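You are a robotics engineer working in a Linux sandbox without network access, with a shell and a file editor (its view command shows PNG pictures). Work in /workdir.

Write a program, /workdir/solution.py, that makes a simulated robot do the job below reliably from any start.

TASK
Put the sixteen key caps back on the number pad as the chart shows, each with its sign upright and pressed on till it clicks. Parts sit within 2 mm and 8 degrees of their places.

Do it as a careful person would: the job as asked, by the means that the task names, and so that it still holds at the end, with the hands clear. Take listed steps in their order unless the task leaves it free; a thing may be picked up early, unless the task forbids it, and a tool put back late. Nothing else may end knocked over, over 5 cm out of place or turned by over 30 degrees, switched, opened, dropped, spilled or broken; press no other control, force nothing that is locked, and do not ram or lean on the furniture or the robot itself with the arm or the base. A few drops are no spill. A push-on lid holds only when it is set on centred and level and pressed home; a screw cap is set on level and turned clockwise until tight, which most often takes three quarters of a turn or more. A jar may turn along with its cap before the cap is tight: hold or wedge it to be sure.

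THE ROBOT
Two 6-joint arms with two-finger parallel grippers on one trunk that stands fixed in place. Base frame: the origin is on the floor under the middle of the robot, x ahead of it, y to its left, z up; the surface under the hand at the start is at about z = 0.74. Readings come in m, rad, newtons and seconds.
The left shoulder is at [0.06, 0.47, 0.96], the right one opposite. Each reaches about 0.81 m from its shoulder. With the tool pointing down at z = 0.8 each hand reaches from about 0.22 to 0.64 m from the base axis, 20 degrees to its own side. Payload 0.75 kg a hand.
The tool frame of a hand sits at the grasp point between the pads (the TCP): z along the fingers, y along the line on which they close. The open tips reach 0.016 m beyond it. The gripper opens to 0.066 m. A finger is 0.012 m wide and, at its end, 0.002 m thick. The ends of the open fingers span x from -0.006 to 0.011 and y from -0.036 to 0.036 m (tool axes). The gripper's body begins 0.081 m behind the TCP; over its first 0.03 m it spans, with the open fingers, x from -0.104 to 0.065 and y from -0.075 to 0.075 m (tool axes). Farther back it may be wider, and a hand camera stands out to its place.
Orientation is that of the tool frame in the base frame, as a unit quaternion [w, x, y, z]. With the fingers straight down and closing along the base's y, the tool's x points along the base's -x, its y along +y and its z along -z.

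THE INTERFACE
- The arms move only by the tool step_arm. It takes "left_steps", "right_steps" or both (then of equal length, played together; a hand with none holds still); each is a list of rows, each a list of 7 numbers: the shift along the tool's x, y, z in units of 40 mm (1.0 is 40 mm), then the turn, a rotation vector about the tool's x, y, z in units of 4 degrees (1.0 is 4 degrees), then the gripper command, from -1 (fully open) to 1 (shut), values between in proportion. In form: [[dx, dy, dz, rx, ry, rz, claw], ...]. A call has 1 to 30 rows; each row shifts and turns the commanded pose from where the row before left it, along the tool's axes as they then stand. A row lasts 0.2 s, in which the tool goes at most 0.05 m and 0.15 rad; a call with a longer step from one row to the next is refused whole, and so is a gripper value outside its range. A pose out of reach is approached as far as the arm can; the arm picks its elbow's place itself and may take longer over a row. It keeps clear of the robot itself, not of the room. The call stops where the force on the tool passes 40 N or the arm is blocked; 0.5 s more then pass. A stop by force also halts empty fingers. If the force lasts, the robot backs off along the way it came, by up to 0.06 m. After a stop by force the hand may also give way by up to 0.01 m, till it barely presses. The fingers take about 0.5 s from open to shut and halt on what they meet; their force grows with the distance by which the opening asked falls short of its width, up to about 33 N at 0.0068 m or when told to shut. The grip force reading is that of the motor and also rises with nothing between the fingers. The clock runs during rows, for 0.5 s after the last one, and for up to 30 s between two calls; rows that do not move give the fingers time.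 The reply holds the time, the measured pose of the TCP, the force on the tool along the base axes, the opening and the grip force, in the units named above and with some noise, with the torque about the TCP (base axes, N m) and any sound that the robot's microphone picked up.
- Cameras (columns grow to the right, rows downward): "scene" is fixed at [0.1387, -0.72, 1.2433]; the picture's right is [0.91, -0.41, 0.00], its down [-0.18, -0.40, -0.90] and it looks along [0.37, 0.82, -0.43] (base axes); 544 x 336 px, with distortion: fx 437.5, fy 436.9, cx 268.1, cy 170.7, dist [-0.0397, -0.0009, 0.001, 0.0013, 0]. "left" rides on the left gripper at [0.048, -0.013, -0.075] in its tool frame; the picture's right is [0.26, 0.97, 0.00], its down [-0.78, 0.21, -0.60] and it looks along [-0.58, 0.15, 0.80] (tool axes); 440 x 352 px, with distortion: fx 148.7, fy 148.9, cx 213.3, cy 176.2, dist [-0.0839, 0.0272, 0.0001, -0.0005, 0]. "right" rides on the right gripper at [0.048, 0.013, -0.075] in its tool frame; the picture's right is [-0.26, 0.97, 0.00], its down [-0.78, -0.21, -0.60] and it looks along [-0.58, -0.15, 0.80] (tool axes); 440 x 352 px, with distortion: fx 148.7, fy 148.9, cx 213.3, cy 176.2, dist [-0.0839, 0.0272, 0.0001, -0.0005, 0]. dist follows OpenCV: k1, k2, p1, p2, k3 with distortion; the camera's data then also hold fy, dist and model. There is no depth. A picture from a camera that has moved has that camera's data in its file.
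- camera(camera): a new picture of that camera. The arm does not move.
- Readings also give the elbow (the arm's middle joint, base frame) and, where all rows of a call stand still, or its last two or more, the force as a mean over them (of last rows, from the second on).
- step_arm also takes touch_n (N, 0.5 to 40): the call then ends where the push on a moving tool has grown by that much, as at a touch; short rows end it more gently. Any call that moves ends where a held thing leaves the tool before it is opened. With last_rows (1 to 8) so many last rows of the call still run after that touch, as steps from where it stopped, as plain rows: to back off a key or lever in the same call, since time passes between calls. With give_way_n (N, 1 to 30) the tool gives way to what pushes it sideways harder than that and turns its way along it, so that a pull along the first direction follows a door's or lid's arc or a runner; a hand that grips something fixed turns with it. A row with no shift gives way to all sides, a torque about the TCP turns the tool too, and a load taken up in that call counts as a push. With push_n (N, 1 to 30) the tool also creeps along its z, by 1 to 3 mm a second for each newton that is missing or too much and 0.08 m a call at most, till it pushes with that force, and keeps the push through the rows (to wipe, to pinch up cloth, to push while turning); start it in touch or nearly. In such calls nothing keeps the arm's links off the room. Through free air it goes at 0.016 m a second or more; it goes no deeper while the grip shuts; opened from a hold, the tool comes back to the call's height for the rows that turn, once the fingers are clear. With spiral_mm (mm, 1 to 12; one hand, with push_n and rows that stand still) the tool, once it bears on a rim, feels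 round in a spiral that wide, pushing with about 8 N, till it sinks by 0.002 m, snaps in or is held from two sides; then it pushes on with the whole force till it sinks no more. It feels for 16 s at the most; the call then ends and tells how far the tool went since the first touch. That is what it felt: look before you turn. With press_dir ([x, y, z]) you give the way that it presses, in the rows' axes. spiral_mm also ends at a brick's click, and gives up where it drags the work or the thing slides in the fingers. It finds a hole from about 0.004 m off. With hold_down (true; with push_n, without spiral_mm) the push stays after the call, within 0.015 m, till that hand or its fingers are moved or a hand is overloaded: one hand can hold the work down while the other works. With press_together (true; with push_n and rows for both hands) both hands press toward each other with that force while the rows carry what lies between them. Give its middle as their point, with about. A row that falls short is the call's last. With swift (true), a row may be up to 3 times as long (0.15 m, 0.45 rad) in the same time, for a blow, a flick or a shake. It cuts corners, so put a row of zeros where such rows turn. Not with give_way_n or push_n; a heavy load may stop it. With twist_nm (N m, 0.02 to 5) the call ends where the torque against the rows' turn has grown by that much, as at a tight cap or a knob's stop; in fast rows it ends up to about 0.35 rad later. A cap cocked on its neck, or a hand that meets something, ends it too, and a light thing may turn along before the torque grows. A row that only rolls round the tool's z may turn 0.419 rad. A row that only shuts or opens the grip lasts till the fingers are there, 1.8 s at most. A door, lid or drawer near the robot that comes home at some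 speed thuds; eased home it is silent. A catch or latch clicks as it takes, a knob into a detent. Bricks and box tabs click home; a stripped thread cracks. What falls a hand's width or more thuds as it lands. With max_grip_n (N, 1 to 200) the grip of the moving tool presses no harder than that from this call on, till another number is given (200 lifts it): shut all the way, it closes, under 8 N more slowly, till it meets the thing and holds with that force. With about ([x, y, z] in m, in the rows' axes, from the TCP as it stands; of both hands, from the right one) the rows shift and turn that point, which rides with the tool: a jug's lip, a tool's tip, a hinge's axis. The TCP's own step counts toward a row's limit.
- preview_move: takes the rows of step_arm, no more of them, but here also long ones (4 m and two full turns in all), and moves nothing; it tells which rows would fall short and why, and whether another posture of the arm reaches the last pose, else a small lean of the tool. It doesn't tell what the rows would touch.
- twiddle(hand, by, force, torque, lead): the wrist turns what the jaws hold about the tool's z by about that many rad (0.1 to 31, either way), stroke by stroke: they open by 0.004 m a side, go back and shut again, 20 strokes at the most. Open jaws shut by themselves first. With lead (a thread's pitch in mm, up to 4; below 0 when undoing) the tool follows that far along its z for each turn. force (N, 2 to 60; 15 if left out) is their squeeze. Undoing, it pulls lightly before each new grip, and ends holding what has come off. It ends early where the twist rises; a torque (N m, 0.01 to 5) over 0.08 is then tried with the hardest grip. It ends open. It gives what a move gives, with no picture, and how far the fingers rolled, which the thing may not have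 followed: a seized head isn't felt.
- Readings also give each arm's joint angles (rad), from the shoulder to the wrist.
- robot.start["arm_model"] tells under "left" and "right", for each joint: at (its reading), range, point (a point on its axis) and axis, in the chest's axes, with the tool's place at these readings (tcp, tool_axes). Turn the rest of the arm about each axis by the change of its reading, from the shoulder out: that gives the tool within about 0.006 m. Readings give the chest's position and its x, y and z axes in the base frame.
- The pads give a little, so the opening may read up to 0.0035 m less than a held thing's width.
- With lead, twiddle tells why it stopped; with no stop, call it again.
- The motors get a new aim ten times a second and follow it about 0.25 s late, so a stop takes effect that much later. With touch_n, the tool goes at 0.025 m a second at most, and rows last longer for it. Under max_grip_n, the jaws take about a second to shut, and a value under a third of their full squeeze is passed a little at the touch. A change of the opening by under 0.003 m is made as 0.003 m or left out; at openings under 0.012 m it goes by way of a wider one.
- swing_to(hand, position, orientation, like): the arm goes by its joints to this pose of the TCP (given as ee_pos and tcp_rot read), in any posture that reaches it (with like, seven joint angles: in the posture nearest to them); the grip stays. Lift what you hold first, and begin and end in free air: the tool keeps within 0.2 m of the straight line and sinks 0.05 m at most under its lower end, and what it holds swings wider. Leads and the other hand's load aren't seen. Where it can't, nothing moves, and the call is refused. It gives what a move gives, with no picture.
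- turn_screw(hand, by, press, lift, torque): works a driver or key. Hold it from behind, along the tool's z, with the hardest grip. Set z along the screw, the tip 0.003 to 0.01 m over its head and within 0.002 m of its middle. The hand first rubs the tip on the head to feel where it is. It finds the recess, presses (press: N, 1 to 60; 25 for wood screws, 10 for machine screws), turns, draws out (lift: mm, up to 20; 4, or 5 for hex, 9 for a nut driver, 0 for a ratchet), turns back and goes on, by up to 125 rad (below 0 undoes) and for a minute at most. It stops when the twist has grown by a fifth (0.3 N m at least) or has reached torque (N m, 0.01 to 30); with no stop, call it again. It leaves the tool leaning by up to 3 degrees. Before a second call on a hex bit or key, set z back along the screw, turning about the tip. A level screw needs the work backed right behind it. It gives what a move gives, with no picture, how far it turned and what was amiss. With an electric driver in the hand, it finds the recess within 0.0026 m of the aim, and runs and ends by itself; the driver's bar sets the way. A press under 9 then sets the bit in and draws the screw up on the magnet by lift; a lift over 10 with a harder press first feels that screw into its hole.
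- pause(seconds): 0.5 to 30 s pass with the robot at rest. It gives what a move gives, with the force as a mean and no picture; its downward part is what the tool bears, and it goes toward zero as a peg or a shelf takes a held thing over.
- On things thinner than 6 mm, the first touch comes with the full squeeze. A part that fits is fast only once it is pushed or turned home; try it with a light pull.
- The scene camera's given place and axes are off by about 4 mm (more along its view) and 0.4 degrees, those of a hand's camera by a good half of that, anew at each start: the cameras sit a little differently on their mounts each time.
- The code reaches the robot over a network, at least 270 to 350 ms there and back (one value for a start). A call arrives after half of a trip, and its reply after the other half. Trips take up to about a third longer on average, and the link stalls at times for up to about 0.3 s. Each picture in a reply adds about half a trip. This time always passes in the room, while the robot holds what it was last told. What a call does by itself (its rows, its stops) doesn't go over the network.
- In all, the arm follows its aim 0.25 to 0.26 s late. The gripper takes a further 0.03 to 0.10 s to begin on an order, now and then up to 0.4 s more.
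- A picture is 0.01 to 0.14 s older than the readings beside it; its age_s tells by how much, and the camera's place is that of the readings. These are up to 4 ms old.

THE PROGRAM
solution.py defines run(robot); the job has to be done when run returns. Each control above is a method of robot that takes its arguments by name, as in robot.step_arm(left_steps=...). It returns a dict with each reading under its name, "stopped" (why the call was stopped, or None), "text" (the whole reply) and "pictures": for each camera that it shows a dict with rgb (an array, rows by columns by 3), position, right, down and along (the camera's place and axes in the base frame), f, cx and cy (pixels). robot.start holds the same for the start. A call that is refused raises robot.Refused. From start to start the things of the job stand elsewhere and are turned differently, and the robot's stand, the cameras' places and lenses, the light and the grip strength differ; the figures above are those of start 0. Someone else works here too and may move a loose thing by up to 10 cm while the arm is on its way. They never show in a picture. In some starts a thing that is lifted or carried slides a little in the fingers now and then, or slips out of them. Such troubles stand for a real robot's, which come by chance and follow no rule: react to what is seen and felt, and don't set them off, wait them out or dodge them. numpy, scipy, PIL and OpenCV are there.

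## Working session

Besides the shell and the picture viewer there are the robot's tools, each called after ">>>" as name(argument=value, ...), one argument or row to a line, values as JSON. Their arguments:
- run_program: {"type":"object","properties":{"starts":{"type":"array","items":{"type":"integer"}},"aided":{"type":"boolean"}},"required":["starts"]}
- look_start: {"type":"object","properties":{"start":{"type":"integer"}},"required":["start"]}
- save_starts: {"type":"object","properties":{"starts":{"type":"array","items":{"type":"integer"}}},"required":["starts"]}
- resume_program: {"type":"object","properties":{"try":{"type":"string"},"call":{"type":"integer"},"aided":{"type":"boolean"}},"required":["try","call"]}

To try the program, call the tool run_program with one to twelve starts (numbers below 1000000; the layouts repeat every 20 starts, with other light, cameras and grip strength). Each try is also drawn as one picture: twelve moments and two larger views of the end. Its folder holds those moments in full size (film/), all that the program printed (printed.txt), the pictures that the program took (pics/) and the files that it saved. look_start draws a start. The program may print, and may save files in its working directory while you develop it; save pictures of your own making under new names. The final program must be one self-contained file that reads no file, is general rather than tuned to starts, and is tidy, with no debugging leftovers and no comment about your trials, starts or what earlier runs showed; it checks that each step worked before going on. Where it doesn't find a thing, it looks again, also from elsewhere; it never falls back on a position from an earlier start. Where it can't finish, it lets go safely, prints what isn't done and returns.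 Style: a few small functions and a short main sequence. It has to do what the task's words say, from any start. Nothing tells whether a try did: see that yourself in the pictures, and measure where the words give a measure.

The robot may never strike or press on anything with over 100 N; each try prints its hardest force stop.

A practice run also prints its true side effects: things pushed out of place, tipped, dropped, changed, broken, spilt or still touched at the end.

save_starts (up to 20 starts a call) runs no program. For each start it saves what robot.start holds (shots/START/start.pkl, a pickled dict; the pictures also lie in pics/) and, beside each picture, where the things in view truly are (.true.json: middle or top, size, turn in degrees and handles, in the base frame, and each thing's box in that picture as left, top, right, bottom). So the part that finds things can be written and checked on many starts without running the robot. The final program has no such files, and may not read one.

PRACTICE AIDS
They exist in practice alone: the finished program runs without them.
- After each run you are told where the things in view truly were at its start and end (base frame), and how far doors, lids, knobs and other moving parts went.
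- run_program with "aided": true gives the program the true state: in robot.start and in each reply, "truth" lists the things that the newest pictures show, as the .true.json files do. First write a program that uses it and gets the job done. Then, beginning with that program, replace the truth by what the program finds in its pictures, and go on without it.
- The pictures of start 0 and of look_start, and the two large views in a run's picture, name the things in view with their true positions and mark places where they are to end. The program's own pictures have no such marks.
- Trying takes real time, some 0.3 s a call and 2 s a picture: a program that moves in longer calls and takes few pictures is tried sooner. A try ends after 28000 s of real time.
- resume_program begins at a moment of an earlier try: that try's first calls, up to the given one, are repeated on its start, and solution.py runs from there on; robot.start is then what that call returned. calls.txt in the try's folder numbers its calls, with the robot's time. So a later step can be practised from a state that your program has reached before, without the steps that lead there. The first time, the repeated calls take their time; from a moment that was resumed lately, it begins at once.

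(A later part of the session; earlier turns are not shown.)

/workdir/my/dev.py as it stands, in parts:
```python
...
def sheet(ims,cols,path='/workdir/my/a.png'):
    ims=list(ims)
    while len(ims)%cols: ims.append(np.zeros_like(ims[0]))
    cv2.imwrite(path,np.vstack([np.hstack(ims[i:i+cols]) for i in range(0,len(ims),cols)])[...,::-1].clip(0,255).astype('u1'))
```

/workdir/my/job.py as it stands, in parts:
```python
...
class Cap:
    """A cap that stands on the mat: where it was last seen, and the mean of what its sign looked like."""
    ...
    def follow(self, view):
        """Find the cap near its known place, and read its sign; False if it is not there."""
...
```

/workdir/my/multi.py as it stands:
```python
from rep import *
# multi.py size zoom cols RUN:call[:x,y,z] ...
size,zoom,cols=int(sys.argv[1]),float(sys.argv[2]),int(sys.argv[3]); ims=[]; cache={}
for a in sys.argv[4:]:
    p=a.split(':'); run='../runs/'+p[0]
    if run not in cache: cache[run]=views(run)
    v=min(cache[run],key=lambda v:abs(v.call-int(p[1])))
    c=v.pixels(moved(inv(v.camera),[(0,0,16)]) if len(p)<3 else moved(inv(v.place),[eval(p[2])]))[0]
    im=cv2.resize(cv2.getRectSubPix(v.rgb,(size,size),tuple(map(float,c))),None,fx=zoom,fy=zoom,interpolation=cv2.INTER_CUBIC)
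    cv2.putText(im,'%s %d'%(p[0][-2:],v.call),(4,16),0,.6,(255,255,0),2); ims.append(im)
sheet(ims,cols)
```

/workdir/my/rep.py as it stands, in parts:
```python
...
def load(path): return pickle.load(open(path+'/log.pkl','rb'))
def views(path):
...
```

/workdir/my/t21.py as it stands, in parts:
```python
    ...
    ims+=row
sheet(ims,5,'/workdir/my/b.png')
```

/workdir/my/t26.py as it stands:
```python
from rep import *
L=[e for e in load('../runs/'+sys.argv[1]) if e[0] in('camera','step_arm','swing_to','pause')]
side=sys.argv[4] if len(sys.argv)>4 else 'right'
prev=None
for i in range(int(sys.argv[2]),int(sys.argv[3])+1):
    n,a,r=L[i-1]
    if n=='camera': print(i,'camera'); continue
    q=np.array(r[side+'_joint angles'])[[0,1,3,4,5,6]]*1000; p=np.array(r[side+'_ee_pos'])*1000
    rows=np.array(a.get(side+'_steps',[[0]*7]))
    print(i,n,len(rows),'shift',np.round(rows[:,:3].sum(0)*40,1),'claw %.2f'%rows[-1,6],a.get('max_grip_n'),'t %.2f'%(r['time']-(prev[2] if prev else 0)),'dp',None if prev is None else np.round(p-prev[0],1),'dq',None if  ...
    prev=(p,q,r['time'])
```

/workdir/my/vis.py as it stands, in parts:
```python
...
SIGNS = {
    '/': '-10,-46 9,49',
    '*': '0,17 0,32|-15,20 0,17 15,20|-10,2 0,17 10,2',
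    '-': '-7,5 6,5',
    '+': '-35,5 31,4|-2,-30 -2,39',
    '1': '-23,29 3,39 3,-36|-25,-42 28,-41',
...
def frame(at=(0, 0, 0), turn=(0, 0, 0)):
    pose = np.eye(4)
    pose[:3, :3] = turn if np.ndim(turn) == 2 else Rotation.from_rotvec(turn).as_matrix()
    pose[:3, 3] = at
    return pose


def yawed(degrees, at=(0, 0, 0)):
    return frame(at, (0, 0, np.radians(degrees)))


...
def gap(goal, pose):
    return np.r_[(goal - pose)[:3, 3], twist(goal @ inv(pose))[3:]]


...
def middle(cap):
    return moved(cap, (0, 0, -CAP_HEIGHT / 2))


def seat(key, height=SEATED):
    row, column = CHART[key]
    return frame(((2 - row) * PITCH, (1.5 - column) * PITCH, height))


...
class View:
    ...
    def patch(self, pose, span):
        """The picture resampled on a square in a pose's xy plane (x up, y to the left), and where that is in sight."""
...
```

```bash
cd /workdir/runs && cut -c1-230 025_start2/notes.txt | grep -v -e '\] fingers' -e '\] touch' -e '\] shut' -e '\] survey' | head -130
```

```text
[3] pad w=[516.01 -46.64 746.51   0.91   1.13  -0.45] fit=0.89
[6] pad w=[514.71 -69.63 756.68  -0.5   -2.44  -3.99] fit=0.92
[18] cap / d=[-0.29 -0.2   0.    0.    0.   -0.99] at=[ 62.33 142.22  10.     0.     0.    -4.36] fit=0.82 score=[0.98 0.15 0.98 0.15] arm=left spot=[-85.  25.  10.  -0.  -0.   0.]
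[23] DROP / at=[-22.41  74.52  44.  ] speed=16.81
[23] TROUBLE / dropped on purpose
[38] examine / centre=[-26.13  72.12] at=[-35.73  83.64   6.55] tilt=169.55 rating=115.95
[38] stray / arm=left hand=[-87.47   0.   -35.  ] tip=[-35.73  83.64   4.55] width=18.0 opening=27.0 room=3.75 spot=[-85.   25.    7.2] tilt=159.75
[55] down at=[ 1.53  0.12  0.02  0.11 -0.28 -0.45] F=4.1 opening=17.5
[70] examine / centre=[-85.    26.73] at=[-122.57   19.26   11.37] tilt=113.51 rating=9.41
[78] examine / centre=[0 0] at=[-11.32 -29.15  18.54] tilt=110.22 rating=-13.44
[86] examine / centre=[  0 -70] at=[ -25.87 -126.91   11.41] tilt=120.17 rating=-15.71
[95] examine / centre=[ 0 70] at=[ 48.26 124.81  11.37] tilt=121.29 rating=-13.48
[104] examine / centre=[-75   0] at=[-119.66   -6.34   11.29] tilt=108.47 rating=17.33
[112] examine / centre=[-119.66   -6.34] at=[-134.36  -57.49    8.37] tilt=111.75 rating=-1.45
[120] examine / centre=[75  0] at=[83.12 53.63 11.36] tilt=110.59 rating=-8.7
[128] examine / centre=[-75 -70] at=[-119.94  -77.41   13.7 ] tilt=67.29 rating=12.84
[136] examine / centre=[-75  70] at=[-120.6    62.29   11.32] tilt=108.29 rating=14.77
[144] examine / centre=[ 75 -70] at=[ 65.78 -92.96  20.51] tilt=109.31 rating=-4.35
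[154] examine / centre=[75 70] at=[63.39 92.82  3.93] tilt=171.14 rating=116.31
[159] cap / d=[-0.54 -2.35  0.    0.    0.    0.41] at=[-84.74  25.46  10.    -0.    -0.   -90.47] fit=0.55 score=[0.53 0.6  0.53 0.6 ] arm=left spot=[-85.  25.  10.  -0.  -0.   0.]
[168] down at=[ 2.11 -0.04 -0.2  -0.09 -0.39  0.26] F=6.6 opening=17.3
[172] forget at=[-85.  25.] fit=0.52
[199] cap / d=[ 3.12 -0.76  0.    0.    0.    0.65] at=[-83.57  26.44  10.     0.     0.     0.89] fit=0.65 score=[0.55 0.54 0.55 0.56] arm=right spot=None
[205] held d=[ 1.96 -0.    0.    0.01 -0.04 -0.28] fit=0.48 opening=17.1
[205] TROUBLE / the cap has shifted in the fingers
[207] down at=[ 0.54  1.02 -0.5   0.45 -0.18 -0.04] F=3.2 opening=17.1
[211] forget at=[-84.97  25.  ] fit=0.5
[216] cap / d=[-2.79 -2.54  0.    0.    0.    0.04] at=[-85.5   25.32  10.    -0.    -0.   -90.53] fit=0.6 score=[0.55 0.6  0.54 0.61] arm=left spot=[-85.  25.  10.  -0.  -0.   0.]
[222] down at=[ 0.58  1.3  -0.28  0.03 -0.46  0.16] F=6.9 opening=17.1
[229] forget at=[-84.43  24.86] fit=0.52
[258] cap / d=[ 0.6  -3.76  0.    0.    0.   -1.39] at=[-86.69  24.46  10.     0.     0.   -89.24] fit=0.55 score=[0.53 0.55 0.53 0.56] arm=left spot=[-85.  25.  10.  -0.  -0.   0.]
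[265] down at=[ 0.93  0.82 -0.5   0.11 -0.14  0.12] F=6.4 opening=17.5
[269] forget at=[-85.  25.] fit=0.48
[311] TROUBLE / its cap is not found standing on the mat
[320] examine / centre=[-85.  25.] at=[-85.78  25.64   7.2 ] tilt=163.64 rating=114.6
[323] cap / d=[-3.53 -1.38  0.    0.    0.    0.53] at=[-87.68  26.73  10.     0.     0.     0.62] fit=0.72 score=[0.55 0.55 0.55 0.53] arm=right spot=None
[330] held d=[-1.2   0.    0.01  0.   -0.    0.04] fit=0.35 opening=17.3
[330] TROUBLE / the cap has shifted in the fingers
[332] down at=[-0.12  1.7  -0.82  0.57 -0.25  0.05] F=4.4 opening=17.3
[336] forget at=[-84.98  25.  ] fit=0.52
[367] cap / d=[-2.65 -2.52  0.    0.    0.    0.39] at=[-85.44  26.87  10.     0.     0.   -89.86] fit=0.55 score=[0.54 0.56 0.54 0.57] arm=left spot=[-85.  25.  10.  -0.  -0.   0.]
[373] down at=[ 0.86  0.31  0.43 -0.17 -0.15  0.1 ] F=3.6 opening=17.3
[377] forget at=[-85.  25.] fit=0.52
[419] cap / d=[-2.65 -2.43  0.    0.    0.    0.41] at=[-86.12  22.23  10.     0.     0.   -89.18] fit=0.6 score=[0.54 0.58 0.54 0.59] arm=left spot=[-85.  25.  10.  -0.  -0.   0.]
[426] down at=[ 1.44  0.49 -0.38 -0.16 -0.36  0.29] F=5.2 opening=17.3
[430] forget at=[-85.  25.] fit=0.45
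[467] cap / d=[ 0.07  2.42  0.    0.    0.   -0.39] at=[-87.24  26.4   10.     0.     0.     0.32] fit=0.74 score=[0.58 0.59 0.58 0.59] arm=right spot=None
[473] held d=[-0.93 -0.    0.01  0.   -0.07  0.17] fit=0.45 opening=17.3
[473] TROUBLE / the cap has shifted in the fingers
[475] down at=[-0.09  2.77 -0.1   0.48 -0.1   0.26] F=3.0 opening=17.3
[484] forget at=[-83.18  28.76] fit=0.0
[528] TROUBLE / its cap is not found standing on the mat
[531] cap * d=[ 0.06 -0.18  0.    0.    0.   -0.02] at=[   0.15 -141.96   10.      0.      0.      4.93] fit=0.92 score=[0.96 0.6  0.18 0.59] arm=right spot=None
[548] held d=[-0.15 -0.05 -0.03 -0.03 -0.27  0.47] fit=1.0 opening=15.4
[550] DROP * at=[ 17.9  -73.22  51.58] speed=35.7
[550] TROUBLE * dropped on purpose
[562] examine * centre=[ 24.23 -60.66] at=[ 20.24 -82.82   3.72] tilt=170.96 rating=62.29
[564] cap * d=[ 0.28 -0.32  0.    0.    0.    0.84] at=[ 20.54 -83.31  10.     0.     0.    11.69] fit=0.92 score=[0.66 0.29 0.69 0.96] arm=right spot=None
[569] held d=[-0.3  -0.08 -0.02 -0.03 -0.23 -0.04] fit=1.0 opening=14.6
[572] held d=[ 0.01 -0.08 -0.03 -0.03 -0.2  -0.06] fit=0.96 opening=13.9
[573] land * at=[ 0.9   0.62 32.56] F=3.5
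[575] pressed * at=[-0.29 -0.27 29.92] F=-1.3 clicked=True
[579] seated * d=[-0.1  -0.14  0.    0.02  0.03 -0.86] fit=0.72 score=[0.96 0.63 0.23 0.68]
[581] cap 7 d=[0.5  0.05 0.   0.   0.   0.41] at=[ -64.75 -196.58   10.      0.      0.      8.93] fit=0.89 score=[ 0.94 -0.04  0.68 -0.04] arm=right spot=None
[590] held d=[-0.12 -0.04 -0.01 -0.02 -0.45  0.58] fit=1.0 opening=14.8
[592] DROP 7 at=[ -6.37 -33.26  49.04] speed=20.82
[592] TROUBLE 7 dropped on purpose
[604] examine 7 centre=[ -0.62 -24.82] at=[ -7.97 -39.57  18.14] tilt=1.55 rating=41.73
[604] stray 7 arm=right hand=[ 14.18  -0.   -35.  ] tip=[ -7.97 -39.57  16.14] width=18.0 opening=32.0 room=2.66 spot=[-85.    25.     5.02] tilt=0.12
[612] down at=[-0.75  0.8  -0.22  0.12  0.03  0.23] F=4.9 opening=16.1
[618] cap 7 d=[-0.09  0.13  0.    0.    0.    0.16] at=[-84.47  25.53  10.     0.     0.    -0.43] fit=0.83 score=[ 0.96 -0.04  0.73 -0.05] arm=right spot=None
[626] held d=[ 0.31 -0.1  -0.03 -0.04 -0.16 -0.12] fit=0.92 opening=14.3
[629] held d=[-0.08 -0.08 -0.02 -0.03  0.11 -0.14] fit=0.85 opening=13.7
[630] land 7 at=[ 0.86 -0.08 33.2 ] F=5.9
[632] pressed 7 at=[ 1.29 -0.22 30.62] F=0.5 clicked=True
[636] seated 7 d=[-0.06 -0.32  0.01  0.02 -0.02  0.15] fit=0.97 score=[ 0.96 -0.03  0.68 -0.06]
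[639] cap 8 d=[-0.09  0.22  0.    0.    0.   -0.64] at=[  3.1  193.32  10.     0.     0.     5.22] fit=0.86 score=[0.96 0.4  0.91 0.4 ] arm=left spot=[-85.  25.  10.  -0.  -0.   0.]
[644] DROP 8 at=[-55.03  78.    49.34] speed=30.46
[644] TROUBLE 8 dropped on purpose
[657] examine 8 centre=[-63.93  71.68] at=[-118.7    64.56   11.85] tilt=116.15 rating=13.57
[665] examine 8 centre=[0 0] at=[-10.81 -29.04  17.05] tilt=96.2 rating=-15.48
[677] cap 8 d=[0.08 0.29 0.   0.   0.   0.42] at=[   6.33   67.37   10.     -0.     -0.   -115.51] fit=0.83 score=[0.41 0.89 0.42 0.9 ] arm=right spot=[ -35. -170.   10.    0.    0.    0.]
[689] down at=[ 0.02 -0.1  -1.02 -0.02 -0.18  0.38] F=6.3 opening=15.4
[696] cap 8 d=[ 0.14 -0.47  0.    0.    0.    0.88] at=[ -34.09 -170.13   10.      0.      0.     -3.57] fit=0.92 score=[0.95 0.38 0.89 0.37] arm=right spot=None
[707] held d=[ 0.09 -0.03 -0.01 -0.02 -0.31  0.57] fit=1.0 opening=14.8
[710] held d=[-0.21 -0.01 -0.   -0.   -0.05  0.09] fit=0.74 opening=14.3
[711] land 8 at=[ 1.39  1.53 34.35] F=2.8
[715] held d=[-0.08 -0.01 -0.01 -0.    0.01  0.1 ] fit=0.67 opening=14.3
[716] land 8 at=[ 1.37  1.31 34.12] F=2.4
[718] pressed 8 at=[-0.31 -0.96 30.46] F=-0.1 clicked=True
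[722] seated 8 d=[-0.09 -0.19  0.02  0.03  0.    0.54] fit=0.97 score=[0.94 0.33 0.88 0.33]
```

```bash
cd /workdir/my && cat > ex.py <<'E'
from rep import *
import glob
def cases(run):
    """examine cases of a run: key, info, views, truths (of caps not accounted for)"""
    V=views(run); out=[]; n=0
    for e in load(run):
        n+=e[0] in('camera','step_arm','swing_to','pause')
        if e[0]=='examined' and e[2]['n']:
            vs=[v for v in V if v.call<=n][-e[2]['n']:]
            T={}
            for v in vs:
                for t in v.truth:
                    p=np.array(t['centre'])*1000-(520,-50,748)+(-0.5,-0.5,0)
                    if any(norm(c.mean(0)-p)<4 for c,_ in e[2]['known']) or any(norm(middle(seat(k))-p)<3 for k in e[2]['mounted']): continue
                    T[tuple(np.round(p/3))]=(p,t['tilt'],t['yaw'])
            out.append((run.split('/')[-1],n,e[1],e[2],vs,list(T.values())))
    return out
def tilt(p): return round(np.degrees(np.arccos(np.clip(p[2,2],-1,1))))
if __name__=='__main__':
    for run in sys.argv[1:]:
        for name,n,key,I,vs,T in cases(run):
            print(name,n,key,np.round(I['centre']),np.round(middle(I['pose'])),tilt(I['pose']),[(np.round(p).tolist(),t) for p,t,y in T])
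E
python ex.py ../runs/025_start2 | cut -c1-200; python t26.py 025_start2 39 59 left | cut -c1-170; python multi.py 90 3 4 025_start2:37:-36,84,6 025_start2:35:-36,84,6 025_start2:41:-36,84,6 025_start2:59:-85,25,6 025_start2:62:-85,25,6 025_start2:64:-85,25,6 025_start2:66:-85,25,6 025_start2:70:-85,25,6 025_start2:651:6,67,6 025_start2:653:6,67,6 025_start2:655:6,67,6 025_start2:657:6,67,6
```

```text
025_start2 38 / [-26.  72.] [-36.  84.   7.] 170 [([-36.0, 82.0, 5.0], 180), ([64.0, 92.0, 5.0], 0)]
025_start2 70 / [-85.  27.] [-123.   19.   11.] 114 [([64.0, 92.0, 5.0], 0)]
025_start2 78 / [0 0] [-11. -29.  19.] 110 [([64.0, 92.0, 5.0], 0)]
025_start2 86 / [  0 -70] [ -26. -127.   11.] 120 [([64.0, 92.0, 5.0], 0)]
025_start2 95 / [ 0 70] [ 48. 125.  11.] 121 [([64.0, 92.0, 5.0], 0)]
025_start2 104 / [-75   0] [-120.   -6.   11.] 108 [([64.0, 92.0, 5.0], 0)]
025_start2 112 / [-120.   -6.] [-134.  -57.    8.] 112 [([64.0, 92.0, 5.0], 0)]
025_start2 120 / [75  0] [83. 54. 11.] 111 [([64.0, 92.0, 5.0], 0)]
025_start2 128 / [-75 -70] [-120.  -77.   14.] 67 [([64.0, 92.0, 5.0], 0)]
025_start2 136 / [-75  70] [-121.   62.   11.] 108 [([64.0, 92.0, 5.0], 0)]
025_start2 144 / [ 75 -70] [ 66. -93.  21.] 109 [([64.0, 92.0, 5.0], 0)]
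025_start2 154 / [75 70] [63. 93.  4.] 171 [([64.0, 92.0, 5.0], 0)]
025_start2 320 / [-85.  25.] [-86.  26.   7.] 164 [([-86.0, 26.0, 5.0], 180)]
025_start2 562 * [ 24. -61.] [ 20. -83.   4.] 171 [([-86.0, -50.0, 5.0], 180), ([20.0, -84.0, 5.0], 0)]
025_start2 604 7 [ -1. -25.] [ -8. -40.  18.] 2 [([-86.0, -50.0, 5.0], 180), ([-8.0, -40.0, 18.0], 0)]
025_start2 657 8 [-64.  72.] [-119.   65.   12.] 116 [([-86.0, -50.0, 5.0], 180), ([6.0, 66.0, 5.0], 0)]
025_start2 665 8 [0 0] [-11. -29.  17.] 96 [([-86.0, -50.0, 5.0], 180), ([6.0, 66.0, 5.0], 0)]
39 step_arm 1 shift [0 0 0] claw 0.00 None t 120.00 dp None dq None open 0.06 F [0.1, -1.3, -0.5] 
40 step_arm 30 shift [-54.6  80.2  60.5] claw -0.82 None t 7.10 dp [  52.6 -118.   -37.7] dq [  26.  321. -320.  380. -114. 2152.] open 0.06 F [-3.8, 3.3, 0.4] 
41 step_arm 30 shift [-16.7 -75.8  87.1] claw -0.82 None t 6.90 dp [  50.2 -115.4  -40. ] dq [  38.  347. -396.  369.  -64. 2179.] open 0.06 F [-5.6, 4.9, 1.5] 
42 step_arm 2 shift [ 0.4 -0.2  0.5] claw -0.82 None t 1.30 dp [ 0.3 -0.8 -0.5] dq [ 0.  6. -5.  3.  0.  9.] open 0.06 F [-4.5, 4.6, 1.7] 
43 camera
44 step_arm 3 shift [-23.4   4.   36.1] claw 0.18 None t 2.30 dp [  0.2  -1.4 -43. ] dq [  2.  87. -11.  58. -56. -80.] open 0.045 F [-2.2, 3.0, 1.2] 
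45 swing_to 1 shift [0 0 0] claw 0.00 None t 1.10 dp [-4.1 -1.  -0.9] dq [ 4. -2.  6.  0.  7.  7.] open 0.0272 F [4.0, -3.1, -3.1] 
46 swing_to 1 shift [0 0 0] claw 0.00 None t 1.20 dp [0.  0.4 0.2] dq [ 0.  0.  0. -2.  0. -2.] open 0.0272 F [0.0, -1.5, -2.4] 
47 swing_to 1 shift [0 0 0] claw 0.00 None t 1.10 dp [ 3.2 -0.8  3.1] dq [ -2.  -5.   0.   2. -11.   2.] open 0.0272 F [0.2, -0.4, -3.3] 
48 swing_to 1 shift [0 0 0] claw 0.00 None t 1.00 dp [-1.9  1.5 -2. ] dq [ 0.  2.  3. -2.  2.  0.] open 0.0272 F [2.1, -0.2, 0.6] 
49 swing_to 1 shift [0 0 0] claw 0.00 None t 1.20 dp [ 1.6 -1.2  1.7] dq [ 0. -2. -3.  2. -2.  0.] open 0.0272 F [0.2, 1.1, -1.5] 
50 swing_to 1 shift [0 0 0] claw 0.00 None t 1.10 dp [ 0.2  0.5 -0.3] dq [ 0.  0.  0. -9.  0.  2.] open 0.0272 F [-0.5, 0.6, 0.9] 
51 swing_to 1 shift [0 0 0] claw 0.00 None t 1.00 dp [-1.5 -0.1  0. ] dq [2. 2. 0. 5. 9. 3.] open 0.0272 F [0.0, 0.6, -0.6] 
52 step_arm 1 shift [-9.2 -0.2 14.8] claw 0.18 None t 1.10 dp [  0.3  -0.4 -12.7] dq [  1.  26.  -7.   7. -21.  -9.] open 0.0272 F [-3.6, 4.0, 2.8] 
53 step_arm 1 shift [-0.  0.  0.] claw 1.00 8 t 1.70 dp [ 0.7 -1.3  0.6] dq [ 0.  2. -9. -7.  3.  4.] open 0.0175 F [-5.1, 4.7, 2.1] 
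54 step_arm 4 shift [ 39.8 -11.5 -59.3] claw 1.00 None t 1.60 dp [ 0.7 -0.5 55.6] dq [   2. -103.   -9.  -80.   93.  105.] open 0.0175 F [1.8, -1.9, -3.3] 
55 step_arm 10 shift [22.4 57.3 92.9] claw 1.00 None t 3.10 dp [-48.  -61.7 -52.3] dq [ 178.  171. -204. -276.   44.  317.] open 0.0175 F [-3.4, 4.4, 4.1] 
56 step_arm 1 shift [ 5.  -3.2 -8.8] claw 0.11 None t 1.10 dp [-1.2  1.5 -2.6] dq [ 0.  3. -2. -3.  5.  0.] open 0.0295 F [-3.3, 5.2, -0.3] 
57 step_arm 5 shift [ 21.6  -5.8 -45.9] claw 0.11 None t 1.90 dp [ 0.7  1.1 39. ] dq [  0. -66.  -9. -30.  77.  40.] open 0.0295 F [-0.3, 0.1, -2.7] 
58 step_arm 1 shift [-9.2  3.8 11.5] claw -0.82 None t 1.50 dp [0.5 0.1 0.5] dq [ 0. -2.  0. -4.  0.  0.] open 0.0604 F [-0.9, 0.7, 0.0] 
59 camera
```

View /workdir/my/a.png

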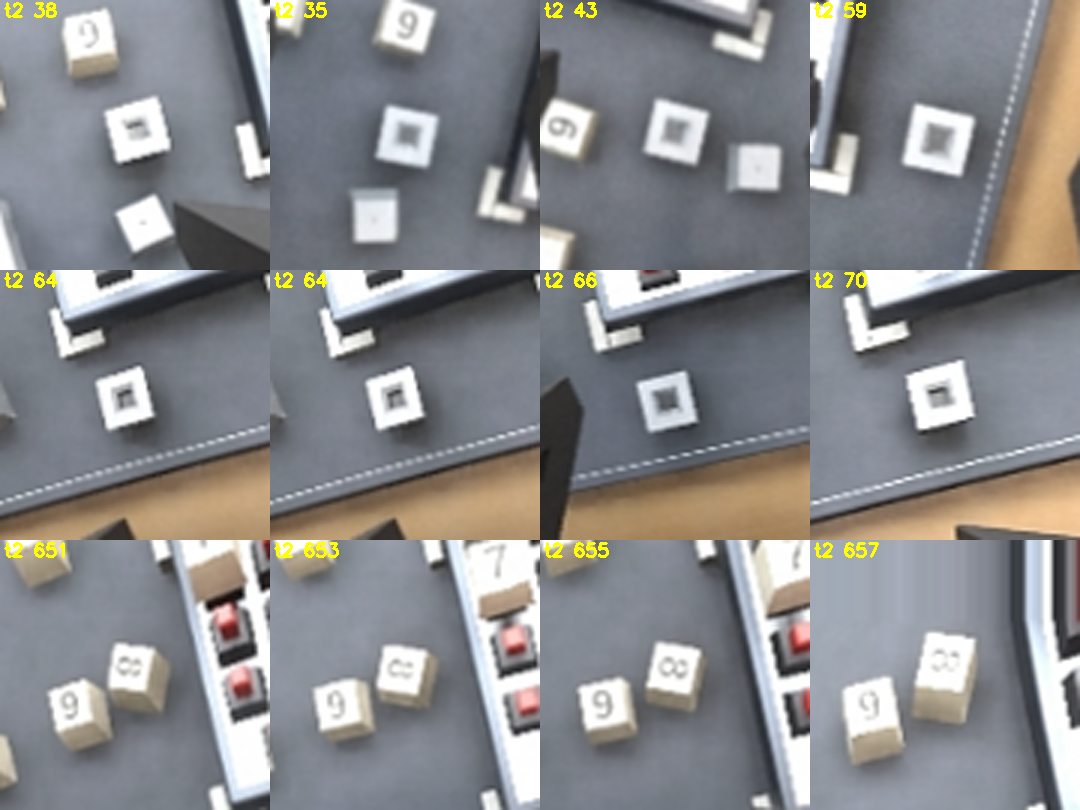

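```bash
cd /workdir/my && cat > t27.py <<'E'
from ex import *
V=views('../runs/025_start2'); ims=[]
for v in V:
    for t in v.truth:
        p=np.array(t['centre'])*1000-(520.5,-49.5,748)
        if t['tilt']==180 and p[2]<6 and norm(p[:2]-v.place[:2,3])<110:
            P=yawed(t['yaw'],(*p[:2],10)); im,seen=v.patch(P,np.arange(-36,37)/3)
            if not seen.all(): continue
            c=Cap(P,(1,1)); ok=c.follow(v); i=c.scores.max(1).argmax()
            if len(ims)<48 and v.call%3==0:
                print(v.call,ok,round(c.fit,2),np.round(gap(c.pose,P)[:2],1),list(SIGNS)[i],c.scores.max().round(2),end=' | ')
                ims.append(cv2.resize(im,None,fx=2,fy=2))
sheet(ims,8)
# mat edges
v=[v for v in V if v.call==66][0]; a=v.patch(frame((0,0,0)),np.arange(-300,301))[0]
v=[v for v in V if v.call==11][0]; b=v.patch(frame((0,0,0)),np.arange(-300,301))[0]
v=[v for v in V if v.call==16][0]; c=v.patch(frame((0,0,0)),np.arange(-300,301))[0]
v=[v for v in V if v.call==9][0]; d=v.patch(frame((0,0,0)),np.arange(-300,301))[0]
for im in (a,b,c,d): cv2.rectangle(im,(300-240,300-130),(300+240,300+110),(255,0,255),1)
sheet([a,b,c,d],2,'/workdir/my/b.png')
E
python t27.py
```

```text
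30 False 0.5 [0. 0.] / 0.0 | 66 False 0.45 [0. 0.] / 0.0 | 78 False 0.52 [0. 0.] / 0.0 | 90 False 0.55 [0. 0.] / 0.0 | 102 True 0.7 [-1.   1.6] 8 0.78 | 120 True 0.59 [-1.5  2.3] * 0.59 | 159 True 0.55 [-1.2 -1. ] 8 0.8 | 216 True 0.6 [-1.  -1.2] 8 0.8 | 258 True 0.55 [-1.2 -1.1] 8 0.79 | 288 False 0.39 [0. 0.] / 0.0 | 291 False 0.53 [0. 0.] / 0.0 | 318 False 0.47 [0. 0.] / 0.0 | 336 False 0.53 [0. 0.] / 0.0 | 354 False 0.43 [0. 0.] / 0.0 | 357 False 0.47 [0. 0.] / 0.0 | 396 False 0.44 [0. 0.] / 0.0 | 399 False 0.47 [0. 0.] / 0.0 | 402 True 0.6 [-1.2  2.9] * 0.6 | 414 True 0.65 [2.  2.2] 8 0.83 | 600 True 0.7 [-4.1  1.5] Del 0.24 | 606 True 0.61 [-1.1  0.9] 9 0.72 | 651 False 0.53 [0. 0.] / 0.0 | 
```

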